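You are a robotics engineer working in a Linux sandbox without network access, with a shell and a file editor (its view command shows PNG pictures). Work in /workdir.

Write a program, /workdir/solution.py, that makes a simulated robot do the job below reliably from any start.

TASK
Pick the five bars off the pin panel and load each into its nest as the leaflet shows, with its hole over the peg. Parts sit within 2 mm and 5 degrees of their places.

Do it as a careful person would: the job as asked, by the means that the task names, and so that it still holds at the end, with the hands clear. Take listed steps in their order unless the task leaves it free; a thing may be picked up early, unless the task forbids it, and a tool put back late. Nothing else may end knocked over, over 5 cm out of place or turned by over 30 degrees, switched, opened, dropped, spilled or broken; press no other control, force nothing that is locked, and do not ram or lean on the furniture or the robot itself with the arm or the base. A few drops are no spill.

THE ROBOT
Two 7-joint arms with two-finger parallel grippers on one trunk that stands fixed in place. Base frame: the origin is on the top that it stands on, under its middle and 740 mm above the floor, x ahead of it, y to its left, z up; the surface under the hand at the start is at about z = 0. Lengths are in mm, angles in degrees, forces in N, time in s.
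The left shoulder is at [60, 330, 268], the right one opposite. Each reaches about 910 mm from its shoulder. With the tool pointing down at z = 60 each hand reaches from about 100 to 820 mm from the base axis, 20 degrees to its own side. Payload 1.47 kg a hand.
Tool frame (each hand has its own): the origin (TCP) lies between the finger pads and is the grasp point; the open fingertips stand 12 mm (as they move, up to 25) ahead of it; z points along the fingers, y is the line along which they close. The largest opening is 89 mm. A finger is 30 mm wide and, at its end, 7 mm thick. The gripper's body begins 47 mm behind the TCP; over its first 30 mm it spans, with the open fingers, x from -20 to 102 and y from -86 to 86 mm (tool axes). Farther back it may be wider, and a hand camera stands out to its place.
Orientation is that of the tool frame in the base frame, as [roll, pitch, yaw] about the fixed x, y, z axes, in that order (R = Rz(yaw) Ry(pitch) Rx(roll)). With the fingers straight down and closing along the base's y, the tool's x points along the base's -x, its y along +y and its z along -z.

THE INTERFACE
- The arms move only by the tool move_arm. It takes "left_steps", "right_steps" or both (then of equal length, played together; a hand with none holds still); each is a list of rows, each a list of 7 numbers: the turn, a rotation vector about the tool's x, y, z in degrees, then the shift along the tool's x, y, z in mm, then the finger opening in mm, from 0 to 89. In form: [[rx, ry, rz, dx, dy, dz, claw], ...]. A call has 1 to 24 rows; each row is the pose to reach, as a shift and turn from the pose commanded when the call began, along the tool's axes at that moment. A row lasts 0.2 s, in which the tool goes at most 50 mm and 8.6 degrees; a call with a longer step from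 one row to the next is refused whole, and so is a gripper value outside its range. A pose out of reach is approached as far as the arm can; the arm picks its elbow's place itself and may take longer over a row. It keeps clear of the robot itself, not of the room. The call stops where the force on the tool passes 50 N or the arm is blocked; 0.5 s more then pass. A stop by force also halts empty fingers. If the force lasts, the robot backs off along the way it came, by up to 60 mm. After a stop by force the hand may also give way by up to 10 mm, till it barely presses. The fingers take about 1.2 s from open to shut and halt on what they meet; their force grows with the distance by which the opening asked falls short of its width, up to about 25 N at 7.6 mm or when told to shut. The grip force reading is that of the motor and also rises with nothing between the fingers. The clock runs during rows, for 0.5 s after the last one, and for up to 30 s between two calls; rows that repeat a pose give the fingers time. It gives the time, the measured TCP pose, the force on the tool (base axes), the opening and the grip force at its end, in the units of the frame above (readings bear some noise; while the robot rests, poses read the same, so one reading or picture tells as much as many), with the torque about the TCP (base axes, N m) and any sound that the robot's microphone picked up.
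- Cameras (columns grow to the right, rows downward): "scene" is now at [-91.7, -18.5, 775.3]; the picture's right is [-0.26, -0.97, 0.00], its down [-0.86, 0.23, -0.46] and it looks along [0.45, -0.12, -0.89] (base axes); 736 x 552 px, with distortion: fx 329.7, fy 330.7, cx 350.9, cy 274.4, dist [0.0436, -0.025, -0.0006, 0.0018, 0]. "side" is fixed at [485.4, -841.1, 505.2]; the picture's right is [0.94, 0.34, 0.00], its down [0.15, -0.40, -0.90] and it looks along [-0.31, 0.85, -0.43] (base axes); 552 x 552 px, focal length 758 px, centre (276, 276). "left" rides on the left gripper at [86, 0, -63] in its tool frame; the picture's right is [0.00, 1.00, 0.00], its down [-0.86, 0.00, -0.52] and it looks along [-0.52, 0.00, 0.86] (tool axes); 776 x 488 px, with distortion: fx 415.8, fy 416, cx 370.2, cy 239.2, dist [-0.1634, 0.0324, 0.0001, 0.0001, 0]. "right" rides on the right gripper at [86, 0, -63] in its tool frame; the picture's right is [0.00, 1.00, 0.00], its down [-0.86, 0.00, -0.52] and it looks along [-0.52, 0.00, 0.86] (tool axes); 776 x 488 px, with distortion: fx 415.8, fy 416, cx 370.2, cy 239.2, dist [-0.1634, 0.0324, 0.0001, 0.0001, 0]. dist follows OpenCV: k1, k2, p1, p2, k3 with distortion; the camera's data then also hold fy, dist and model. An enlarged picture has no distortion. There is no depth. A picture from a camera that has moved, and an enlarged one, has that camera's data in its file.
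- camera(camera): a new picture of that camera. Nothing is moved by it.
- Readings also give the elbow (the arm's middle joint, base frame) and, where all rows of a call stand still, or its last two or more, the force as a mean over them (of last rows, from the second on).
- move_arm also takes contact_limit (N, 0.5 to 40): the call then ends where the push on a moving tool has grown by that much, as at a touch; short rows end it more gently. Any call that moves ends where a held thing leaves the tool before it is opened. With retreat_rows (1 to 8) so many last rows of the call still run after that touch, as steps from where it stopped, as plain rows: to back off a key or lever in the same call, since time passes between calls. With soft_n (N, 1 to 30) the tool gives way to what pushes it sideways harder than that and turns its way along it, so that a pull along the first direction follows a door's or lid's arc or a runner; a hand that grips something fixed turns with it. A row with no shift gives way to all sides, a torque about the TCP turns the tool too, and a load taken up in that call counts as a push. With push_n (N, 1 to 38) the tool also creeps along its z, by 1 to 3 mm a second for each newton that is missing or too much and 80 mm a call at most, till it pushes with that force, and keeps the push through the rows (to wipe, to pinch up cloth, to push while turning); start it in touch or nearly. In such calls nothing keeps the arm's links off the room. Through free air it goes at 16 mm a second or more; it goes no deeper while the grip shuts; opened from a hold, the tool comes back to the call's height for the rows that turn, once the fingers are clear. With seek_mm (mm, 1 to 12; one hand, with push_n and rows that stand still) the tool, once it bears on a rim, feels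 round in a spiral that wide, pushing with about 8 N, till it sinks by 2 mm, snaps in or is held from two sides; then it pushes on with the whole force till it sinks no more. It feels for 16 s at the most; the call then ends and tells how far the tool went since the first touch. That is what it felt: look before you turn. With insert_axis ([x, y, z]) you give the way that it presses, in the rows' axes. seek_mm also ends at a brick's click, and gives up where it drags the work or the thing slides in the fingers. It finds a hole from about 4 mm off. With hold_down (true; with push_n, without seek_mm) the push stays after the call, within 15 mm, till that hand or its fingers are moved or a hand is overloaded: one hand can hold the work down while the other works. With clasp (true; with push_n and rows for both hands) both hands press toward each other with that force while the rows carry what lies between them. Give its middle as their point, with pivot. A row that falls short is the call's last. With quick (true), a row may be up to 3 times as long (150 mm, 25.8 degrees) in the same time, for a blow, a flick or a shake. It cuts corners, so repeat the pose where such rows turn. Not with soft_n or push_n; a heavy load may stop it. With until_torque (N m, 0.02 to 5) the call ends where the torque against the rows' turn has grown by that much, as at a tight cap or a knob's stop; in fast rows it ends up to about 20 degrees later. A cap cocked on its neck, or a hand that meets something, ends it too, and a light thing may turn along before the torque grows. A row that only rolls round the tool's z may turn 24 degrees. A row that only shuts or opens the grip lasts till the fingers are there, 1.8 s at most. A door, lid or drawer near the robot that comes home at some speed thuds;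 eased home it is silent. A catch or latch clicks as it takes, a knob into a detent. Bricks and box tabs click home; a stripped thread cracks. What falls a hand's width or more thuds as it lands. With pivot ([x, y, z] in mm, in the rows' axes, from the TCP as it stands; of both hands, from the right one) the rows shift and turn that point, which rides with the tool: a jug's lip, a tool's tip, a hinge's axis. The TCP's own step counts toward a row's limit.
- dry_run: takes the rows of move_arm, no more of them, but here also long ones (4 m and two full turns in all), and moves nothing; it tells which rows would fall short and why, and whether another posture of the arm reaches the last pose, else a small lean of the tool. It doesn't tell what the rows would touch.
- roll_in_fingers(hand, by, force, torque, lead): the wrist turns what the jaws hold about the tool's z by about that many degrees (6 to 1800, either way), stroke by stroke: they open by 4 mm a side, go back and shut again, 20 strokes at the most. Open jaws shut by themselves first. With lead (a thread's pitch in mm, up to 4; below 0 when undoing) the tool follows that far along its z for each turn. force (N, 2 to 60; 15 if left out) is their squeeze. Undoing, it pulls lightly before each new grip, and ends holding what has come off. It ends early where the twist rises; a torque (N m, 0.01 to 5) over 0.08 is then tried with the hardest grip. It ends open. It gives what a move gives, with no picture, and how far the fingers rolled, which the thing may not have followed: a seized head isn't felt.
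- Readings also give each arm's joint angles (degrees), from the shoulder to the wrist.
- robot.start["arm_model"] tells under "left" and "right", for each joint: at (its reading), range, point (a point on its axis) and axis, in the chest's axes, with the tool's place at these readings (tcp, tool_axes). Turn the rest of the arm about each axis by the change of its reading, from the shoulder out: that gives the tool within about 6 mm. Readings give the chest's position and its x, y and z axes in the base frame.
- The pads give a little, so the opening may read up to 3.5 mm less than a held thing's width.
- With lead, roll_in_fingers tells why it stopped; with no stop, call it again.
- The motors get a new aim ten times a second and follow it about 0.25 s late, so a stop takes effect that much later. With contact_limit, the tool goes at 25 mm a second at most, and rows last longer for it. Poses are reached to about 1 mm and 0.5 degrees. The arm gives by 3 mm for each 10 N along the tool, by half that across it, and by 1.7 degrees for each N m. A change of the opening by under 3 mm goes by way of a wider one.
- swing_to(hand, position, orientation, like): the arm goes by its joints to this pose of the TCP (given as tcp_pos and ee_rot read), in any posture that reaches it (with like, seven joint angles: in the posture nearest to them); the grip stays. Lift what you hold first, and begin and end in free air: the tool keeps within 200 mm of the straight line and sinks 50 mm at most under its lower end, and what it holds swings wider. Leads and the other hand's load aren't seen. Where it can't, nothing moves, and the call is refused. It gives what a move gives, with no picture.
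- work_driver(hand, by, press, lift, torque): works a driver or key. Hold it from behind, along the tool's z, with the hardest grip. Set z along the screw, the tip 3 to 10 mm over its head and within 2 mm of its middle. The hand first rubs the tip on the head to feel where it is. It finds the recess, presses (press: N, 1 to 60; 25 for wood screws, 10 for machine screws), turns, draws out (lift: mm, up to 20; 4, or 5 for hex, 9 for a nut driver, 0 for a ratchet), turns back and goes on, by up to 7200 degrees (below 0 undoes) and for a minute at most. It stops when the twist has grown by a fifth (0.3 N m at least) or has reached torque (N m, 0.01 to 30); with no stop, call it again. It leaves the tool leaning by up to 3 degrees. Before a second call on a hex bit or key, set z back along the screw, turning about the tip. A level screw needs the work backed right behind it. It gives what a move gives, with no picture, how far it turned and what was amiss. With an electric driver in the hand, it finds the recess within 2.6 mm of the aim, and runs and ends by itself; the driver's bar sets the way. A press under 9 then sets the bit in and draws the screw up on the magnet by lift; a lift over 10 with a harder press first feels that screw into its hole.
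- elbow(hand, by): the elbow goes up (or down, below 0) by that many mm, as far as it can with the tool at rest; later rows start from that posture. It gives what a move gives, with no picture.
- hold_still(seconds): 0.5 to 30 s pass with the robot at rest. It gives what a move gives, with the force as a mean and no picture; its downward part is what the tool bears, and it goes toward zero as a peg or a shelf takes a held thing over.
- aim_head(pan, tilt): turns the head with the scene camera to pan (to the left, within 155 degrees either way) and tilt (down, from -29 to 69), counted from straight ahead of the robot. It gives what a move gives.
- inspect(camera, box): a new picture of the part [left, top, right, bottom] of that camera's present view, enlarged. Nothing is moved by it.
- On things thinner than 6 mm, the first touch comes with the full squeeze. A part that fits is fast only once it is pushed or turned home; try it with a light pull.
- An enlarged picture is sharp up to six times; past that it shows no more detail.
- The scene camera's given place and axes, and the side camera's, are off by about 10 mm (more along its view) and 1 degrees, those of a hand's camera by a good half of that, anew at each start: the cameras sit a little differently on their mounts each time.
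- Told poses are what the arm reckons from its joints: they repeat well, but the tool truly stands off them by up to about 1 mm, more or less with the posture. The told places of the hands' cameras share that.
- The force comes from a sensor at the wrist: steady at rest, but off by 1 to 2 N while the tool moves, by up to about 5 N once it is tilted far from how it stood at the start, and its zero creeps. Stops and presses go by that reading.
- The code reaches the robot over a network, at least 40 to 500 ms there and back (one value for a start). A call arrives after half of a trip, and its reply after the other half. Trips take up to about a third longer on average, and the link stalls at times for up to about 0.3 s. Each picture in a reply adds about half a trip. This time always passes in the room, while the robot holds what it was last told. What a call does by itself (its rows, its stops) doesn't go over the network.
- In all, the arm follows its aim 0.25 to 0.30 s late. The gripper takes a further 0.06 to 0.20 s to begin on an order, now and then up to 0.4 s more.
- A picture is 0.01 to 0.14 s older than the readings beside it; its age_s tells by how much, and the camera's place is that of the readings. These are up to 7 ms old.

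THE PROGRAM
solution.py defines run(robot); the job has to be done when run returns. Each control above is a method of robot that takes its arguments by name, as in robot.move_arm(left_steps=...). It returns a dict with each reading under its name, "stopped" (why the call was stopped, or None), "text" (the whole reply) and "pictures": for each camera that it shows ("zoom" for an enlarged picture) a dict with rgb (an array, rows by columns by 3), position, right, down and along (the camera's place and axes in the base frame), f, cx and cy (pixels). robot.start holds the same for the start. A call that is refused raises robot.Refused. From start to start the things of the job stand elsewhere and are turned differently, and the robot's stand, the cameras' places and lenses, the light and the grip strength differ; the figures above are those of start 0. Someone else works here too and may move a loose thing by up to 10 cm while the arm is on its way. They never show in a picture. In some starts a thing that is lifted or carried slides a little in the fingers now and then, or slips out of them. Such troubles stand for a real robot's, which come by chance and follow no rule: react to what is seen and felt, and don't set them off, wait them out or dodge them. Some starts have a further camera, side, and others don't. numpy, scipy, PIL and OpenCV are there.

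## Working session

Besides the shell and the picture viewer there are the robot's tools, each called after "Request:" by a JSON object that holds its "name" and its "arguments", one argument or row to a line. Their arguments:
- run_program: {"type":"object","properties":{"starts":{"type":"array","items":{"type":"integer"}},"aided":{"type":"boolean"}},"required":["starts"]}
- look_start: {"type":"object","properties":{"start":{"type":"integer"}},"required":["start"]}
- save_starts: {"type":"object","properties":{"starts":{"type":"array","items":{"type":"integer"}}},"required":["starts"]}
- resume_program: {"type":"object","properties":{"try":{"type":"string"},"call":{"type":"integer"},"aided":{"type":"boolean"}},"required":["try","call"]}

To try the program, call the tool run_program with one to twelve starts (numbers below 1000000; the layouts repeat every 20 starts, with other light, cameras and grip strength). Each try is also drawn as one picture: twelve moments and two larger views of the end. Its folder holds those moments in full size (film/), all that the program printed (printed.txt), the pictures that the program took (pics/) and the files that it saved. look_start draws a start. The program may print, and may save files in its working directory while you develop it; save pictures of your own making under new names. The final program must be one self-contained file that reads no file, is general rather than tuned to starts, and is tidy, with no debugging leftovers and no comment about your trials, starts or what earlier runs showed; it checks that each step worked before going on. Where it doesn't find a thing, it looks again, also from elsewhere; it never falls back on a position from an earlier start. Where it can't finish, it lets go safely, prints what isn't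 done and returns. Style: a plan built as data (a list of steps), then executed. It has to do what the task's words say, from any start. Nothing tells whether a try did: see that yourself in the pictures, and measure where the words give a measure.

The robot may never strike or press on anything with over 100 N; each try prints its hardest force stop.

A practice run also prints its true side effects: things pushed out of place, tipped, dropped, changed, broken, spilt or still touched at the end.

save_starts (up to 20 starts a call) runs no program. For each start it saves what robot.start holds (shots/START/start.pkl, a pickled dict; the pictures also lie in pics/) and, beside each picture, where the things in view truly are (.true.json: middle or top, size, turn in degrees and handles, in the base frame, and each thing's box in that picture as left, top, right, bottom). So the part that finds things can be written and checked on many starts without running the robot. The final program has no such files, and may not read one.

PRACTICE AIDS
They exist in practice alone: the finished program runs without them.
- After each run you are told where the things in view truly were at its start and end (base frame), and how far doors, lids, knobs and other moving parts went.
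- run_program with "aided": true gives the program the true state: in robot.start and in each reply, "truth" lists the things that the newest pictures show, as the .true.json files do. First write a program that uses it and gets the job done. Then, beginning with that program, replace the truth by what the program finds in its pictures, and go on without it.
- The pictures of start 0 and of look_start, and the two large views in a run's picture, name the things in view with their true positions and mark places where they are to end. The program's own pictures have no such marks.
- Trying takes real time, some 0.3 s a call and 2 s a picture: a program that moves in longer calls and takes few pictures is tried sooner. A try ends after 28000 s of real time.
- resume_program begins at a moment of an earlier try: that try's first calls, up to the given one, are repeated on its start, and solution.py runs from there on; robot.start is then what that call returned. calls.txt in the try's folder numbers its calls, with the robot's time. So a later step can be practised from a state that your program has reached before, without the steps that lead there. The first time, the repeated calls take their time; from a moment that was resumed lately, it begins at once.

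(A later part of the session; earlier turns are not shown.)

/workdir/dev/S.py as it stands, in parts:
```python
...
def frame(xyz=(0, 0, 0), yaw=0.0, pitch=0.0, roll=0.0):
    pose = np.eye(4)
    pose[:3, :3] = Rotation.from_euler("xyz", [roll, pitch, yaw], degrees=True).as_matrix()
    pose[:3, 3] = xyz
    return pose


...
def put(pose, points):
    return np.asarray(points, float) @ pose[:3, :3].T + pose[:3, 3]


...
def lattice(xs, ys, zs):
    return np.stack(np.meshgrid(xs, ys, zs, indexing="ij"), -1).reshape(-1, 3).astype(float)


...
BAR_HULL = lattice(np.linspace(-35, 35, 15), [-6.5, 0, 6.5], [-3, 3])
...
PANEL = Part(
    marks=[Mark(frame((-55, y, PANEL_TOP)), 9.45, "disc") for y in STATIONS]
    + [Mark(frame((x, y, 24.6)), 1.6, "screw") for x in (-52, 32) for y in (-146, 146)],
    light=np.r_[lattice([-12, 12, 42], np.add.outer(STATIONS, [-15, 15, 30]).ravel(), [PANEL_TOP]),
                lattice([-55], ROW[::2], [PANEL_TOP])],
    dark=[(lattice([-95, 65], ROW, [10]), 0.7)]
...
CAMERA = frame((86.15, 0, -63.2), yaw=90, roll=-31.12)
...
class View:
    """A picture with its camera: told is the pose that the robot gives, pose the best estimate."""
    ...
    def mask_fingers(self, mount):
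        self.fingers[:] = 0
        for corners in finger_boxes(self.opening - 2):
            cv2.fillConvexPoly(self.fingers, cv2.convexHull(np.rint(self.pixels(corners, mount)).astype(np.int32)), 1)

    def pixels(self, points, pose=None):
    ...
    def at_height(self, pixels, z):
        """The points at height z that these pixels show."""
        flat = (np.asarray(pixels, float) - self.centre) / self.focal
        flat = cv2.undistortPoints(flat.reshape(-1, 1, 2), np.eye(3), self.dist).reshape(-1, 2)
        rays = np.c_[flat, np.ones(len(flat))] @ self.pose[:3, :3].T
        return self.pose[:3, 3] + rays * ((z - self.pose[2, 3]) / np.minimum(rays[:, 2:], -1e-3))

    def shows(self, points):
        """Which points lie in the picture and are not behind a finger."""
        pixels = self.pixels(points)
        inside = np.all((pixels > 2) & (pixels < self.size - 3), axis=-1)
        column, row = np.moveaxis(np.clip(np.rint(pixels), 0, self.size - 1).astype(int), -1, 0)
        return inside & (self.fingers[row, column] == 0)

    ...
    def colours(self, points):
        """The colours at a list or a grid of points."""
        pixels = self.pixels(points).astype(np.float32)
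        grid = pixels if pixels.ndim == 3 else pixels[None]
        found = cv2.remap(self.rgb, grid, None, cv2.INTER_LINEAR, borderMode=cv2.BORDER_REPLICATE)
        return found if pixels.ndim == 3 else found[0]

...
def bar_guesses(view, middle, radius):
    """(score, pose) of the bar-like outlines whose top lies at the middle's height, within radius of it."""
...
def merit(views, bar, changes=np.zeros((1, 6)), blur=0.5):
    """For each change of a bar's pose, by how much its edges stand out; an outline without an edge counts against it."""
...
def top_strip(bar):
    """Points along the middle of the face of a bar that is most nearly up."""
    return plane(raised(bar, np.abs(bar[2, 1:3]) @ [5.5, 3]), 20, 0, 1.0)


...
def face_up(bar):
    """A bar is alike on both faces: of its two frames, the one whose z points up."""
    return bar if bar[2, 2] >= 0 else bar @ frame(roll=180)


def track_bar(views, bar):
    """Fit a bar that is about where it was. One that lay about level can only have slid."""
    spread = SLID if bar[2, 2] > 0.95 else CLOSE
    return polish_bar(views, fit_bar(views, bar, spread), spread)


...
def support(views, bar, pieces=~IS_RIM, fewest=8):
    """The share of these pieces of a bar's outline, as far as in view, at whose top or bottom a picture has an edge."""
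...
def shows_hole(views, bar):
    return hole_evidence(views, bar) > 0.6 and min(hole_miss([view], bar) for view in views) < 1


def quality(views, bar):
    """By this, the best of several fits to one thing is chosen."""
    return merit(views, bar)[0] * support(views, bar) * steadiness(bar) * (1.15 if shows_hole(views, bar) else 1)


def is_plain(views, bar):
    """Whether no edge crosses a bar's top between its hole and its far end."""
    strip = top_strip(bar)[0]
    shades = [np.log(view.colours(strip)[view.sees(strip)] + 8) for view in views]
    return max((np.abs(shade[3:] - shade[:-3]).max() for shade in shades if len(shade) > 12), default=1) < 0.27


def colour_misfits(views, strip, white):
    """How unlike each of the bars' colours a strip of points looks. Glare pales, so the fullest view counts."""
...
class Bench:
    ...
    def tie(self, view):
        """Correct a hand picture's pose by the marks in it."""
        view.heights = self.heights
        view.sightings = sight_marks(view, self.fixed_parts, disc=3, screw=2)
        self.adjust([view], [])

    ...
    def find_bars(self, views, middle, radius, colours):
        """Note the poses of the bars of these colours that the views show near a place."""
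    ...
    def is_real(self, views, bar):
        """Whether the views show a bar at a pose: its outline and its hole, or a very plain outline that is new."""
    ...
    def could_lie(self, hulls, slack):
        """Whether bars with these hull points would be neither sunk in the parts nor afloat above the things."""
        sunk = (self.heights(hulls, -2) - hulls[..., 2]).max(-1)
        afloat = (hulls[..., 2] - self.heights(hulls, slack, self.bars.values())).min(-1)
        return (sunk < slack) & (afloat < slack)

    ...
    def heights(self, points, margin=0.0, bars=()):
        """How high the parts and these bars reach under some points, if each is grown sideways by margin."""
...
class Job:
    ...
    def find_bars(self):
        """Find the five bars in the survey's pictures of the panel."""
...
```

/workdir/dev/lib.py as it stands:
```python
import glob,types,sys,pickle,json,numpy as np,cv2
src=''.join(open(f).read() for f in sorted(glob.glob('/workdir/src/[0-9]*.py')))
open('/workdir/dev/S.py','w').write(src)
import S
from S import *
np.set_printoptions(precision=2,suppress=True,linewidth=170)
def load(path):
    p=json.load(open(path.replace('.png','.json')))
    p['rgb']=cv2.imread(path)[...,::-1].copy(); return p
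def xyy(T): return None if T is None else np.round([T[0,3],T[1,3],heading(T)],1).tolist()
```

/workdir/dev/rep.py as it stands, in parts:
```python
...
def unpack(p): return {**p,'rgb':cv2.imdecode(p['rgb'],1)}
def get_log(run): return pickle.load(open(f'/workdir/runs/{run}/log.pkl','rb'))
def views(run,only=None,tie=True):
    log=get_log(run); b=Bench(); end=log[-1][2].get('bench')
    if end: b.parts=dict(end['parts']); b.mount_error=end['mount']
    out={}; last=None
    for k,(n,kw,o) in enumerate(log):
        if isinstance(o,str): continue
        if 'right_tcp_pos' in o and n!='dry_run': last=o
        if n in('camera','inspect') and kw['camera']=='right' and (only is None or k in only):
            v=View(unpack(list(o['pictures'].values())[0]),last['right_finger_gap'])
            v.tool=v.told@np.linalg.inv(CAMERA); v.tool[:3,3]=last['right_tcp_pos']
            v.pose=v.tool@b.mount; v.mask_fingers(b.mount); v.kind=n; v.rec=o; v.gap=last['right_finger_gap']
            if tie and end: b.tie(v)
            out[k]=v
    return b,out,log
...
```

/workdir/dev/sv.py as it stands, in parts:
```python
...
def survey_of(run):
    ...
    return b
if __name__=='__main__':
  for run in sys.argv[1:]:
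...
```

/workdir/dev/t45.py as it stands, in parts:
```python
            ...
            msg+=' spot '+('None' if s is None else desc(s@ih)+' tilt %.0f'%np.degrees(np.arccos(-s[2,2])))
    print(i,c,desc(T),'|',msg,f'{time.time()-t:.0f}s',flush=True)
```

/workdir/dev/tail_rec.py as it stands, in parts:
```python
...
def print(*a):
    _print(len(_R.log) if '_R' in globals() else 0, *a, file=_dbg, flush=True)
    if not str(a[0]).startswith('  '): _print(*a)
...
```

View /tmp/a.png

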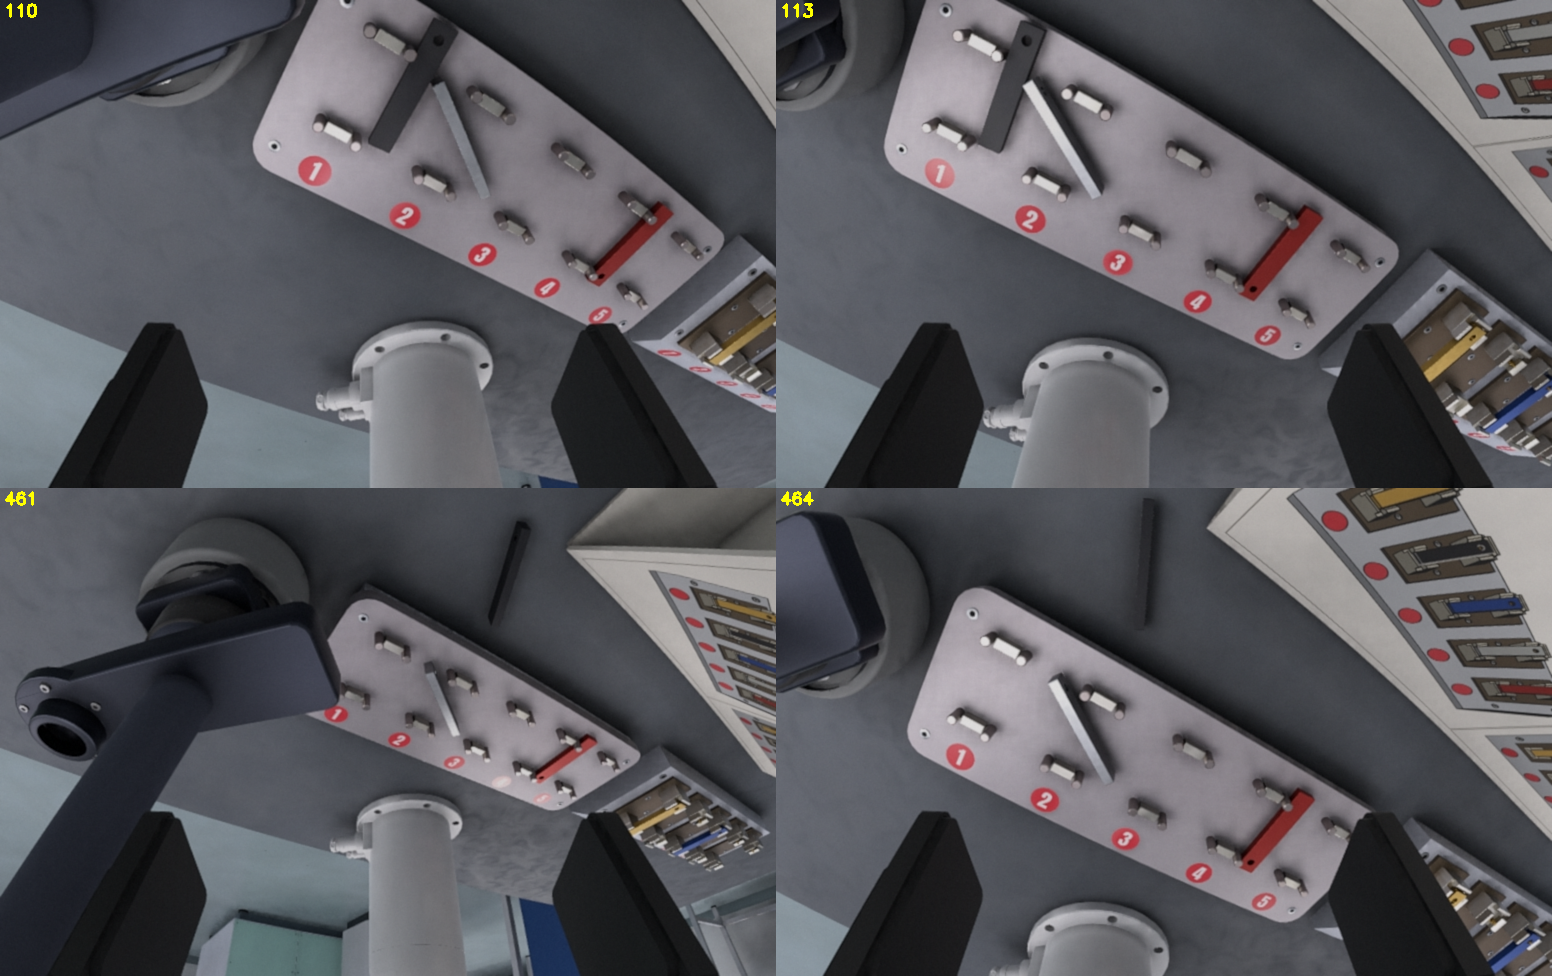

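```bash
cd /workdir/dev; cat > t56.py <<'E'
from rep import *
from sv import survey_of
import time,warnings; warnings.simplefilter('ignore')
def desc(T):
    r=Rotation.from_matrix(T[:3,:3]).as_euler('xyz',degrees=True); return f'{T[:3,3].round(1)} r{r[0]:.0f} p{r[1]:.0f} y{r[2]:.0f}'
_c={}
def case(run,ks):
    if run not in _c:
        _c.clear(); b=survey_of(run); grey=put(b.parts['panel'],PANEL.light)
        vs=[v for v in b.survey if v.pose[2,3]<360 and v.shows(put(b.parts['panel'],[[0,0,30]]))[0]]
        b.white=np.median(np.concatenate([v.colours(grey)[v.shows(grey)] for v in vs]),axis=0); _c[run]=b,get_log(run)
    b,log=_c[run]; out=[]
    for k in ks:
        last=next(o for n,kw,o in log[k::-1] if not isinstance(o,str) and 'right_tcp_pos' in o and n!='dry_run')
        v=View(unpack(list(log[k][2]['pictures'].values())[0]),last['right_finger_gap']); v.tool=v.told@np.linalg.inv(CAMERA); v.tool[:3,3]=last['right_tcp_pos']
        v.pose=v.tool@b.mount; v.mask_fingers(b.mount); b.tie(v); out.append(v)
    b.bars=dict(log[ks[-1]][2]['bench']['bars'])
    return b,out
def stats(b,vs,B):
    return f'sup {support(vs,B):.2f} plain {is_plain(vs,B)} hole {shows_hole(vs,B)} merit {merit(vs,B)[0]:.0f} old {support(b.survey,B):.2f} lie {b.could_lie(put(B,BAR_HULL),3)} q {quality(vs,B):.0f} real {b.is_real(vs,B)} col {min(colour_misfits(vs,top_strip(B),b.white).items(),key=lambda x:x[1])}'
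def trace(b,vs,spot,cols,r=125):
    o=S.settle_bar
    def w(v,g):
        B=o(v,g); print('    ',desc(g),'->',desc(face_up(B)),stats(b,vs,face_up(B))); return B
    S.settle_bar=w
    t=time.time(); b.find_bars(vs,np.array(spot),r,cols); S.settle_bar=o
    print({c:desc(b.bars[c]) for c in cols if c in b.bars},f'{time.time()-t:.0f}s')
if __name__=='__main__':
    b,vs=case('022_start121',[110,113]); T=frame((123,-109,30.5),100,0,90); print('truth',stats(b,vs,T),stats(b,vs,track_bar(vs,T)))
    trace(b,vs,(119.6,-113.7,25),['steel'])
    b,vs=case('022_start121',[461,464]); T=frame((179,-29,6.5),70,0,90); print('truth',stats(b,vs,T))
    trace(b,vs,(130.4,-53,25),['steel','black'])
E
python t56.py
```

```text
truth sup 0.32 plain True hole False merit 24 old 0.16 lie True q 8 real False col ('black', np.float64(0.06825935376197174)) sup 0.60 plain True hole False merit 47 old 0.18 lie True q 27 real False col ('black', np.float64(0.021883935451106003))
     [ 126.5 -107.    51.1] r90 p-35 y90 -> [ 125.1 -105.3   54.5] r69 p35 y-92 sup 0.77 plain False hole False merit 40 old 0.19 lie False q 26 real False col ('steel', np.float64(0.22490048922086714))
     [ 124.2 -105.2   45.9] r135 p-27 y94 -> [ 126.8 -117.9   33.7] r-71 p-28 y93 sup 0.66 plain False hole False merit 37 old 0.19 lie False q 20 real False col ('black', np.float64(0.023180090280885392))
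     [ 119.1 -113.3   25.9] r0 p0 y104 -> [ 121.6 -111.7   30.7] r-26 p1 y-77 sup 0.64 plain True hole False merit 37 old 0.12 lie True q 20 real False col ('steel', np.float64(0.060473541779106785))
     [ 120.6 -112.2   30.9] r45 p0 y104 -> [ 121.1 -110.5   30.9] r75 p-4 y102 sup 0.66 plain True hole False merit 60 old 0.15 lie True q 35 real False col ('steel', np.float64(0.06258057588383918))
     [ 119.9 -111.4   27.4] r135 p0 y100 -> [ 120.1 -111.3   29. ] r-42 p1 y102 sup 0.81 plain True hole False merit 45 old 0.15 lie True q 32 real False col ('steel', np.float64(0.06202951708372655))
     [ 119.9 -111.4   27.4] r0 p0 y100 -> [ 120.6 -110.9   28.9] r29 p2 y103 sup 0.65 plain True hole False merit 41 old 0.09 lie True q 23 real False col ('steel', np.float64(0.060440934851922146))
     [ 119.9 -111.4   27.4] r45 p-0 y100 -> [ 121.1 -110.5   30.9] r75 p-4 y102 sup 0.66 plain True hole False merit 60 old 0.15 lie True q 35 real False col ('steel', np.float64(0.062391238937020956))
     [ 119.9 -111.4   27.4] r90 p0 y100 -> [ 120.3 -110.4   29.7] r83 p-1 y102 sup 0.77 plain True hole False merit 54 old 0.15 lie True q 39 real False col ('steel', np.float64(0.06307327858415365))
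     [116.8 -98.   27.4] r135 p0 y104 -> [ 121.9 -108.1   26.6] r-67 p0 y102 sup 0.74 plain True hole False merit 34 old 0.14 lie False q 22 real False col ('black', np.float64(0.06957278015266753))
     [113.9 -86.4  27.4] r45 p0 y104 -> [ 120.2 -110.6   29.5] r83 p-1 y102 sup 0.76 plain True hole False merit 52 old 0.13 lie True q 38 real False col ('steel', np.float64(0.0628292115792865))
     [116.8 -98.   27.4] r0 p0 y104 -> [ 120.7 -110.8   29.5] r29 p2 y103 sup 0.65 plain True hole False merit 41 old 0.09 lie True q 23 real False col ('steel', np.float64(0.061486254668210026))
     [114.9 -90.3  27.4] r90 p0 y104 -> [ 119.7 -111.    30.3] r-90 p-1 y102 sup 0.81 plain True hole False merit 45 old 0.12 lie True q 36 real False col ('steel', np.float64(0.06115622550759597))
     [120.6 -85.8  45.9] r90 p-37 y89 -> [ 125.  -104.8   32.5] r83 p-34 y104 sup 0.76 plain False hole False merit 35 old 0.24 lie False q 24 real False col ('black', np.float64(0.051203240369037985))
     [118.3 -90.7  35.9] r45 p0 y104 -> [ 121.1 -110.5   31. ] r75 p-4 y102 sup 0.66 plain True hole False merit 60 old 0.13 lie True q 35 real False col ('steel', np.float64(0.06234692931550551))
     [120.3 -98.5  35.9] r135 p0 y104 -> [ 125.8 -110.    30.6] r90 p-1 y102 sup 0.70 plain True hole False merit 39 old 0.16 lie True q 27 real False col ('black', np.float64(0.04666516325221088))
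     [117.4 -86.9  35.9] r0 p0 y104 -> [ 123.4 -110.1   34.4] r0 p2 y-78 sup 0.68 plain True hole False merit 39 old 0.13 lie True q 26 real False col ('black', np.float64(0.05323712045774915))
     [ 128.4 -105.5   41.5] r90 p-27 y91 -> [ 125.2 -108.4   37.1] r-87 p23 y-78 sup 0.69 plain False hole False merit 42 old 0.19 lie False q 27 real False col ('black', np.float64(0.046578627937668926))
     [ 125.1 -112.4   26.5] r135 p0 y100 -> [ 121.6 -107.7   26.9] r-65 p-1 y101 sup 0.79 plain True hole False merit 43 old 0.13 lie False q 30 real False col ('black', np.float64(0.1433509437751692))
     [ 127.8 -104.8   47.1] r45 p-27 y91 -> [ 125.8 -105.4   45.5] r72 p-28 y92 sup 0.62 plain True hole False merit 43 old 0.16 lie True q 23 real False col ('steel', np.float64(0.2113141651982852))
     [ 125.4 -110.6   35.8] r0 p-18 y94 -> [ 124.5 -109.    38.4] r15 p-20 y95 sup 0.60 plain False hole False merit 32 old 0.14 lie True q 16 real False col ('black', np.float64(0.21076903352339263))
     [ 82.8 -43.3  45.5] r90 p-30 y8 -> [ 81.1 -41.4  45.9] r-84 p31 y-179 sup 0.50 plain False hole False merit 17 old 0.30 lie True q 8 real False col ('steel', np.float64(0.054103841746084395))
     [ 82.1 -38.6  35. ] r135 p-30 y8 -> [ 85.4 -39.2  38.9] r54 p28 y-175 sup 0.59 plain True hole False merit 15 old 0.50 lie False q 7 real False col ('steel', np.float64(0.042131543558760635))
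     [ 87.9 -40.1  47.5] r-0 p-30 y8 -> [ 81.6 -41.8  39.4] r18 p29 y-177 sup 0.46 plain False hole False merit 17 old 0.51 lie False q 7 real False col ('steel', np.float64(0.056294398804340916))
     [ 73.3 -39.2  27. ] r45 p0 y16 -> [ 70.4 -40.8  27.9] r-28 p9 y-169 sup 0.34 plain False hole False merit 4 old 0.28 lie False q 1 real False col ('steel', np.float64(0.06946871084723553))
     [142.2 -78.2  45.1] r45 p-31 y142 -> [141.1 -77.6  41.3] r14 p-41 y135 sup 0.44 plain True hole False merit 25 old 0.37 lie False q 10 real False col ('steel', np.float64(0.06026133874352823))
     [145.8 -81.1  41.6] r0 p38 y155 -> [147.1 -79.7  44.7] r11 p37 y143 sup 0.50 plain True hole False merit 26 old 0.34 lie True q 12 real False col ('steel', np.float64(0.056269221843362055))
     [142.9 -76.8  42.3] r135 p-31 y142 -> [143.6 -78.5  40.8] r-5 p-26 y135 sup 0.56 plain True hole False merit 24 old 0.44 lie True q 12 real False col ('steel', np.float64(0.053730360149434296))
     [147.5 -87.4  26.8] r90 p0 y148 -> [142.1 -89.6  25.7] r-85 p-0 y155 sup 0.51 plain False hole False merit 16 old 0.43 lie False q 8 real False col ('steel', np.float64(0.18550251100481902))
     [149.  -87.   27.6] r45 p-10 y150 -> [148.1 -84.9  27. ] r26 p-12 y134 sup 0.62 plain True hole False merit 31 old 0.54 lie False q 16 real False col ('steel', np.float64(0.053588508004741096))
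     [150.9 -83.4  27.7] r135 p0 y152 -> [149.  -85.4  23.2] r2 p-1 y135 sup 0.55 plain True hole False merit 18 old 0.48 lie False q 10 real False col ('steel', np.float64(0.05653823303701063))
     [149.  -87.   27.6] r90 p-10 y150 -> [151.4 -95.2  25.1] r77 p10 y-18 sup 0.62 plain False hole False merit 16 old 0.30 lie False q 8 real False col ('steel', np.float64(0.06581029097136167))
     [150.5 -83.7  25.2] r0 p0 y152 -> [147.5 -86.9  25.6] r-2 p-3 y-31 sup 0.44 plain True hole False merit 18 old 0.30 lie False q 8 real False col ('steel', np.float64(0.05964806994656992))
{} 20s
truth sup 0.17 plain True hole False merit -5 old 0.08 lie True q -1 real False col ('black', np.float64(0.1062435925522569))
     [ 129.5 -108.2   40.8] r90 p-24 y92 -> [ 127.8 -106.7   38.6] r71 p24 y-88 sup 0.66 plain True hole False merit 39 old 0.18 lie False q 22 real False col ('black', np.float64(0.021107532260868637))
     [ 127.4 -101.2   44.6] r0 p44 y118 -> [ 129.3 -100.7   42.1] r43 p-51 y-68 sup 0.74 plain False hole False merit 37 old 0.28 lie False q 23 real False col ('black', np.float64(0.046965671707916386))
     [ 128.6 -104.3   33.4] r135 p0 y100 -> [ 126.5 -110.6   32. ] r-76 p-3 y99 sup 1.00 plain True hole False merit 34 old 0.22 lie True q 30 real False col ('black', np.float64(0.01871014899394614))
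     [ 123.6 -106.8   29.6] r45 p-0 y100 -> [ 121.7 -109.1   28.8] r-80 p0 y-81 sup 0.70 plain True hole False merit 60 old 0.12 lie True q 39 real False col ('steel', np.float64(0.022550234754562484))
     [ 123.4 -106.6   28.6] r45 p-0 y100 -> [ 121.7 -109.2   28.7] r-81 p0 y-81 sup 0.71 plain True hole False merit 60 old 0.12 lie True q 40 real False col ('steel', np.float64(0.02252461567713104))
     [ 122.8 -107.5   26.1] r0 p0 y100 -> [ 121.7 -109.1   26. ] r17 p-2 y99 sup 0.59 plain True hole False merit 40 old 0.12 lie False q 21 real False col ('steel', np.float64(0.03358303606627868))
     [ 127.2 -105.9   27.4] r135 p0 y100 -> [ 126.2 -111.3   30.2] r-76 p-3 y99 sup 1.00 plain True hole False merit 34 old 0.23 lie False q 30 real False col ('black', np.float64(0.02670587779464509))
     [ 127.2 -105.9   27.4] r90 p0 y100 -> [ 125.7 -111.8   29.1] r-74 p-5 y99 sup 0.98 plain True hole False merit 36 old 0.22 lie False q 30 real False col ('black', np.float64(0.024073789805947297))
     [ 57.6 -35.3  54.1] r90 p-24 y80 -> [ 56.1 -46.7  52.1] r66 p25 y-99 sup 0.45 plain False hole False merit 19 old 0.19 lie True q 7 real False col ('black', np.float64(0.25564335025489116))
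     [ 50.2 -53.5  31.2] r135 p-13 y84 -> [ 48.5 -66.3  28.3] r56 p15 y-96 sup 0.66 plain False hole False merit 20 old 0.20 lie False q 11 real False col ('black', np.float64(0.2268120443481113))
     [ 49.7 -49.4  29. ] r45 p0 y88 -> [ 47.5 -52.7  26.8] r-38 p5 y-89 sup 0.35 plain False hole False merit 12 old 0.13 lie False q 3 real False col ('black', np.float64(0.2696778194758054))
     [ 52.5 -48.5  38.4] r0 p34 y99 -> [ 51.5 -47.9  36.5] r54 p-26 y-78 sup 0.71 plain False hole False merit 23 old 0.27 lie False q 13 real False col ('black', np.float64(0.21340925867020524))
     [ 50.3 -67.7  27.4] r135 p0 y88 -> [ 49.  -56.9  29.4] r57 p4 y-92 sup 0.77 plain False hole False merit 22 old 0.31 lie False q 15 real False col ('black', np.float64(0.2498329041020935))
     [ 51.3 -63.2  30.1] r-0 p20 y94 -> [ 49.8 -71.2  25.2] r28 p-20 y-85 sup 0.60 plain False hole False merit 21 old 0.46 lie False q 10 real False col ('black', np.float64(0.02190707687206721))
     [ 48.9 -51.7  28. ] r90 p0 y88 -> [ 49.4 -54.2  26.8] r-82 p0 y-90 sup 0.49 plain False hole False merit 16 old 0.30 lie False q 7 real False col ('black', np.float64(0.13589770758777636))
     [ 48.9 -51.7  28. ] r45 p0 y88 -> [ 49.5 -59.1  25.6] r-31 p2 y-92 sup 0.42 plain False hole False merit 7 old 0.19 lie False q 2 real False col ('black', np.float64(0.09376213361095377))
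     [167.2 -86.5  22.2] r90 p0 y132 -> [160.1 -85.5  18.7] r-68 p-1 y135 sup 1.00 plain True hole False merit 28 old 0.79 lie False q 24 real False col ('black', np.float64(0.10367339308711042))
     [149.3 -66.4  32.6] r135 p-18 y124 -> [154.4 -77.5  23.5] r-60 p-17 y127 sup 0.82 plain True hole False merit 34 old 0.41 lie False q 23 real False col ('black', np.float64(0.09589010527604254))
     [151.5 -64.   29.9] r0 p-13 y126 -> [156.5 -77.2  27. ] r62 p11 y-50 sup 0.80 plain True hole False merit 37 old 0.44 lie False q 24 real False col ('black', np.float64(0.0749770091171963))
     [156.9 -76.7  19.7] r45 p0 y132 -> [157.5 -77.2  20.2] r-20 p-3 y-45 sup 0.48 plain True hole False merit 15 old 0.55 lie True q 6 real False col ('black', np.float64(0.5736518252338036))
     [158.6 -74.6  27.1] r90 p0 y136 -> [152.5 -72.7  27.4] r63 p0 y-46 sup 0.77 plain True hole False merit 46 old 0.56 lie True q 31 real False col ('black', np.float64(0.058533151224413896))
     [147.7 -67.4  22.1] r135 p0 y136 -> [143.5 -68.9  18.7] r68 p-0 y-45 sup 1.00 plain True hole False merit 28 old 0.75 lie False q 25 real False col ('black', np.float64(0.09095718576828032))
     [149.9 -66.3  27.1] r0 p-13 y129 -> [151.1 -71.2  27.7] r62 p10 y-50 sup 0.80 plain True hole False merit 39 old 0.39 lie False q 26 real False col ('black', np.float64(0.064790078518812))
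     [156.6 -77.8  19.6] r45 p0 y136 -> [158.9 -79.   19.5] r-20 p1 y-47 sup 0.44 plain True hole False merit 15 old 0.54 lie False q 6 real False col ('black', np.float64(0.5818334578479679))
     [ 196.8 -115.3   22.2] r90 p0 y132 -> [ 181.  -106.3   18.7] r-69 p-0 y135 sup 1.00 plain True hole False merit 27 old 0.88 lie False q 24 real False col ('black', np.float64(0.12593959994856213))
     [ 198.7 -115.8   24.7] r135 p0 y132 -> [ 200.4 -120.    28.1] r63 p2 y-46 sup 0.83 plain True hole False merit 45 old 0.53 lie True q 32 real False col ('black', np.float64(0.06341526562687674))
     [ 193.4 -109.8   24.7] r0 p0 y132 -> [ 182.4 -101.1   29.7] r-62 p-2 y134 sup 0.89 plain True hole False merit 45 old 0.48 lie True q 35 real False col ('black', np.float64(0.07516187409357716))
     [ 196.8 -115.3   22.2] r45 p0 y132 -> [ 206.8 -127.5   20.5] r-30 p-2 y-45 sup 0.45 plain True hole False merit 9 old 0.53 lie False q 4 real False col ('black', np.float64(0.5118484162899862))
     [119.1 -39.1  21.2] r90 p19 y141 -> [111.9 -38.8  17.3] r63 p-17 y-37 sup 0.67 plain True hole False merit 28 old 0.42 lie False q 15 real False col ('black', np.float64(0.24250596209118377))
     [118.7 -36.4  24.7] r135 p0 y132 -> [129.9 -55.1  19.2] r68 p1 y-45 sup 1.00 plain True hole False merit 28 old 0.70 lie False q 25 real False col ('black', np.float64(0.08077188849358623))
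     [113.2 -31.9  22.2] r0 p0 y132 -> [124.  -41.8  25. ] r-35 p-1 y135 sup 0.64 plain True hole False merit 30 old 0.44 lie True q 17 real False col ('black', np.float64(0.4731130040604305))
     [113.1 -33.5  19.7] r45 p0 y132 -> [116.3 -41.7  17.5] r-53 p-2 y-44 sup 0.47 plain True hole False merit 15 old 0.52 lie False q 6 real False col ('black', np.float64(0.05229770672393823))
     [149.3 -65.9  25.6] r90 p0 y136 -> [154.4 -79.2  19.5] r-69 p0 y135 sup 1.00 plain True hole False merit 30 old 0.71 lie False q 27 real False col ('black', np.float64(0.08396424024573079))
     [152.1 -67.8  35.9] r135 p-19 y126 -> [153.  -71.   31.5] r59 p18 y-55 sup 0.70 plain False hole False merit 36 old 0.28 lie False q 21 real False col ('black', np.float64(0.09741771155164526))
     [150.4 -63.1  31.5] r-0 p-24 y123 -> [158.9 -83.5  21.7] r-58 p-23 y123 sup 0.84 plain True hole False merit 32 old 0.37 lie False q 22 real False col ('black', np.float64(0.14018384046822555))
     [157.6 -76.7  21.6] r45 p-7 y132 -> [168.5 -91.2  17.2] r-29 p7 y-49 sup 0.32 plain True hole False merit 4 old 0.38 lie False q 1 real False col ('black', np.float64(0.33617596357958246))
{} 21s
```

```bash
cd /workdir/dev; cat > t57.py <<'E'
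from t56 import *
def straddle(b,view,guess):
    rims=view.pixels(put(guess,lattice(np.linspace(-30,30,7),[-10,10],[3])))
    cov=np.any([b.heights(view.at_height(rims,z))>z for z in (1,12,23)],axis=0).reshape(7,2)
    return np.mean(cov[:,0]!=cov[:,1])
for ks,spot,cols in (([461,464],(130.4,-53),['black']),([110,113],(119.6,-113.7),['steel'])):
    b,vs=case('022_start121',ks); G=[]
    for i,v in enumerate(vs):
        for top in (10,36):
            for s,g in bar_guesses(v,(*spot,top),125):
                m=colour_misfits([v],top_strip(g),b.white); G.append((s-5*max(.25,min(m[c] for c in cols)),s,i,g,straddle(b,v,g)))
    G.sort(key=lambda x:-x[0]+1.5*x[4])
    for p,s,i,g,st in G[:22]: print(f'{p:.2f} {s:.2f} v{i} {desc(g)} straddle {st:.1f}')
    print()
E
python t57.py; cat fd.py
```

```text
5.36 6.61 v1 [ 126.5 -105.    33. ] r0 p0 y100 straddle 0.0
5.36 6.61 v1 [ 120.  -114.1    7. ] r0 p0 y100 straddle 0.0
4.31 5.56 v0 [ 51.1 -42.6  33. ] r0 p0 y88 straddle 0.3
4.06 5.31 v0 [ 42.  -71.2   7. ] r0 p0 y88 straddle 0.1
3.17 4.42 v0 [172.  -12.7  33. ] r0 p0 y68 straddle 0.0
2.96 5.32 v1 [26.4 12.  33. ] r0 p0 y92 straddle 0.0
2.76 4.01 v1 [179.8 -32.2   7. ] r0 p0 y76 straddle 0.0
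2.65 3.90 v1 [179.8 -32.2  33. ] r0 p0 y76 straddle 0.0
3.71 4.96 v0 [160.3 -92.    7. ] r0 p0 y132 straddle 1.0
2.12 4.41 v0 [ 133.  -116.7   33. ] r0 p0 y92 straddle 0.0
2.08 4.66 v0 [ 123.9 -112.8   33. ] r0 p0 y104 straddle 0.0
3.57 4.82 v0 [151.2 -84.2   7. ] r0 p0 y136 straddle 1.0
3.57 4.82 v0 [ 200.6 -132.3    7. ] r0 p0 y132 straddle 1.0
2.06 4.18 v0 [ 133. -144.    7.] r0 p0 y92 straddle 0.0
3.55 4.80 v0 [108.3 -40.    7. ] r0 p0 y132 straddle 1.0
3.54 4.79 v0 [147.3 -62.1  33. ] r0 p0 y136 straddle 1.0
3.51 4.76 v0 [ 177.2 -108.9    7. ] r0 p0 y132 straddle 1.0
2.00 4.49 v0 [172.  -29.6   7. ] r0 p0 y72 straddle 0.0
3.42 4.67 v0 [156.4 -72.5  33. ] r0 p0 y136 straddle 1.0
3.40 4.65 v0 [ 188.9 -102.4   33. ] r0 p0 y132 straddle 1.0
3.38 4.63 v0 [ 200.6 -115.4   33. ] r0 p0 y136 straddle 1.0
3.37 4.62 v0 [ 212.3 -145.3    7. ] r0 p0 y136 straddle 1.0

5.03 6.28 v1 [ 118.3 -108.5   33. ] r0 p0 y104 straddle 0.0
4.79 6.46 v1 [ 92.3 -79.9   7. ] r0 p0 y48 straddle 0.0
4.71 5.96 v1 [ 111.8 -116.3    7. ] r0 p0 y100 straddle 0.0
4.70 6.36 v1 [101.4 -78.6  33. ] r0 p0 y48 straddle 0.0
3.37 4.62 v1 [105.3 -89.    7. ] r0 p0 y104 straddle 0.0
3.25 4.50 v1 [114.4 -87.7  33. ] r0 p0 y104 straddle 0.0
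3.06 6.40 v1 [ 126.1 -107.2   33. ] r0 p0 y100 straddle 0.0
3.03 5.64 v0 [ 97.5 -77.3  33. ] r0 p0 y44 straddle 0.0
3.02 6.36 v1 [ 119.6 -113.7    7. ] r0 p0 y100 straddle 0.0
2.90 5.42 v0 [ 94.9 -89.    7. ] r0 p0 y48 straddle 0.0
2.52 3.77 v0 [ 87.1 -82.5   7. ] r0 p0 y52 straddle 0.0
2.94 4.19 v1 [ 84.5 -39.6  33. ] r0 p0 y16 straddle 0.3
2.50 3.75 v1 [  88.4 -116.3   33. ] r0 p0 y32 straddle 0.0
2.38 3.63 v1 [ 93.6 -59.1  33. ] r0 p0 y136 straddle 0.0
2.79 4.04 v1 [ 74.1 -35.7   7. ] r0 p0 y12 straddle 0.3
2.32 3.57 v1 [  83.2 -124.1    7. ] r0 p0 y144 straddle 0.0
2.29 3.54 v1 [  78.  -103.3   33. ] r0 p0 y36 straddle 0.0
2.49 3.74 v1 [  81.9 -117.6   33. ] r0 p0 y28 straddle 0.1
2.92 4.17 v1 [149.5 -85.1  33. ] r0 p0 y148 straddle 0.4
2.90 4.15 v1 [143.  -85.1   7. ] r0 p0 y152 straddle 0.4
2.68 3.93 v0 [ 28.6 -89.    7. ] r0 p0 y68 straddle 0.3
2.87 4.12 v1 [ 84.5 -37.    7. ] r0 p0 y168 straddle 0.4

from rep import *
import time
SV={}
def survey(s,b):
    if s not in SV:
        SV.clear(); SV[s]=[]
        for x in pickle.load(open(f'/workdir/dev/survey{s}.pkl','rb')):
            v=View(unpack(x['pic'])); v.pose,v.tool=x['pose'],x['tool']; v.mask_fingers(b.mount,x['gap']); v.heights=b.heights; SV[s].append(v)
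    return SV[s]
def cases():
    for d in pickle.load(open('/workdir/dev/fallen2.pkl','rb')):
        b=Bench(); b.parts=dict(d['parts']); b.mount_error=d['mount']; b.white=d['white']; b.head_pan=heading(b.parts['panel'])
        vs=[]
        for s in d['views']:
            v=View(unpack(s['pic'])); v.pose,v.tool=s['pose'],s['tool']; v.mask_fingers(b.mount,s['gap']); v.heights=b.heights; vs.append(v)
        b.survey=survey(d['start'],b)
        if d['start']==43: b.parts['leaflet']=b.parts['leaflet']@frame((25,0,0))
        b.bars={c:frame(t['centre'],t['yaw']+90) for c,t in {**d['others'],**d['bars']}.items() if c!=d['colour']}
        for c in LOOKS:
            if c!=d['colour'] and c not in b.bars: b.bars[c]=frame((0,900,0))
        spot=np.mean([v.at_height([v.centre+[0,-0.2*416]],25)[0] for v in vs],axis=0)*(1,1,0)
        t=np.array(d['t']['centre'])*(1,1,0)
        if np.linalg.norm(spot-t)>100: spot=t+unit(spot-t)*100
        yield d,b,vs,spot
def verdict(d,B):
    if B is None: return 'MISS'
    t=d['t']; e=B[:3,3]-t['centre']; z=put(B,BAR_HULL)[:,2]; dy=wrap(heading(B)-t['yaw']-90+180*(t['tilt']>90))
    side=abs(t['tilt']-90)<30
    ok=np.linalg.norm(e)<2.5 and (abs(dy)<5 or side) and abs(z.min()-t['foot_top_z'][0])<2.5 and abs(z.max()-t['foot_top_z'][1])<2.5
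    return ('ok  ' if ok else 'BAD ')+f'{e.round(1)} dyaw {dy:.0f} z {z.min():.1f} {z.max():.1f}'
if __name__=='__main__':
  want=[int(a) for a in sys.argv[1:]]
  for i,(d,b,vs,spot) in enumerate(cases()):
    if want and i not in want: continue
    t=time.time(); b.find_bars(vs,spot,125,[d['colour']]); t=time.time()-t
    print(i,d['start'],d['k0'],d['colour'].ljust(5),'tilt',d['t']['tilt'],d['t']['foot_top_z'],f'{t:.0f}s',verdict(d,b.bars.get(d['colour'])),flush=True)
```

```bash
cd /workdir; ls; wc -l src/*.py; cat dev/build.sh; cat dev/tail_rec.py; cat dev/drop.py
```

```text
dev
pics
runs
shots
solution.py
src
start0
   90 src/10_head.py
   94 src/20_parts.py
  193 src/30_view.py
  327 src/40_bars.py
  225 src/50_bench.py
  144 src/60_arm.py
  138 src/65_grips.py
  490 src/70_job.py
   47 src/80_plan.py
 1748 total
cd /workdir && cat src/[0-9]*.py $EXTRA dev/tail_rec.py > solution.py && python -c "import ast;ast.parse(open(\"solution.py\").read())"


import pickle as _pk
_print = print; _dbg = open('debug.txt', 'w')
def print(*a):
    _print(len(_R.log) if '_R' in globals() else 0, *a, file=_dbg, flush=True)
    if not str(a[0]).startswith('  '): _print(*a)
_JOBS = []; MAX_CALLS = globals().get('MAX_CALLS', 800)
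_init = Job.__init__
def _new(self, robot): _JOBS.append(self); _init(self, robot)
Job.__init__ = _new
class _Rec:
    def __init__(s, r): s._r = r; s.start = r.start; s.Refused = r.Refused; s.log = [('start', {}, s._pack(r.start))]; s.nd = 0
    def _pack(s, o):
        o = dict(o)
        o['pictures'] = {k: {**p, 'rgb': cv2.imencode('.png', p['rgb'])[1]} for k, p in o.get('pictures', {}).items()}
        if _JOBS and hasattr(_JOBS[0], 'bench'):
            b = _JOBS[0].bench; o['bench'] = dict(parts=dict(b.parts), bars=dict(b.bars), mount=b.mount_error.copy(), held=getattr(_JOBS[0], 'held', None), in_hand=getattr(_JOBS[0], 'in_hand', None))
        return o
    def __getattr__(s, n):
        def f(**kw):
            if len(s.log) > MAX_CALLS: raise SystemExit('dev: too many calls')
            try: o = getattr(s._r, n)(**kw)
            except s.Refused as e:
                s.log.append((n, kw, str(e))); print('   [refused]', n, str(e)[:150]); raise
            s.log.append((n, kw, s._pack(o)))
            if n == 'dry_run' and 'every row' not in o['text']:
                s.nd += 1
                if s.nd < 3: print('   [dry %d]' % (len(s.log) - 1), o['text'][o['text'].find('('):][:110].replace('(1 is at the shoulder)',''))
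            elif n != 'dry_run': s.nd = 0
            if o.get('stopped') and 'as much as was asked' not in o['stopped']: print('   [stop %d]' % (len(s.log) - 1), o['stopped'][:200])
            return o
        return f
_run = run
def run(robot):
    global _R
    _R = r = _Rec(robot)
    np.set_printoptions(precision=2, suppress=True, linewidth=170)
    try: _run(r)
    except SystemExit as e: print(e)
    finally:
        r.log.append(('end', {}, r._pack({})))
        _pk.dump(r.log, open('log.pkl', 'wb'))


# ---- dev: deliberate drops
DROPS_PER_BAR = 1
class _Dropper:
    def __init__(s, r):
        s._r = r; s.start = r.start; s.Refused = r.Refused; s.left = None; s.count = {}
        s.rng = np.random.default_rng(int(abs(r.start['right_tcp_pos'][0] * 1000 + r.start['pictures']['scene']['rgb'].sum())))
    def __getattr__(s, n): return getattr(s._r, n)
    def move_arm(s, **kw):
        job = _JOBS[0]; c = job.held
        if not c or 'right_steps' not in kw: s.left = None; return s._r.move_arm(**kw)
        if s.left is None: s.left = int(s.rng.uniform(3, 62)) if s.count.get(c, 0) < DROPS_PER_BAR else 10 ** 6
        rows = kw['right_steps']
        if s.left >= len(rows) or 'contact_limit' in kw: s.left = max(0, s.left - len(rows)); return s._r.move_arm(**kw)
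        k = s.left; s.left = None; s.count[c] = s.count.get(c, 0) + 1
        s._r.move_arm(right_steps=rows[:k] + [r[:6] + [19] for r in rows[k:k + 3]])
        o = dict(s._r.move_arm(right_steps=[[0] * 7]))
        print('DROP', c, o['right_tcp_pos']); o['stopped'] = 'dropped on purpose'
        return o
_run0 = run
def run(robot): _run0(_Dropper(robot))
```

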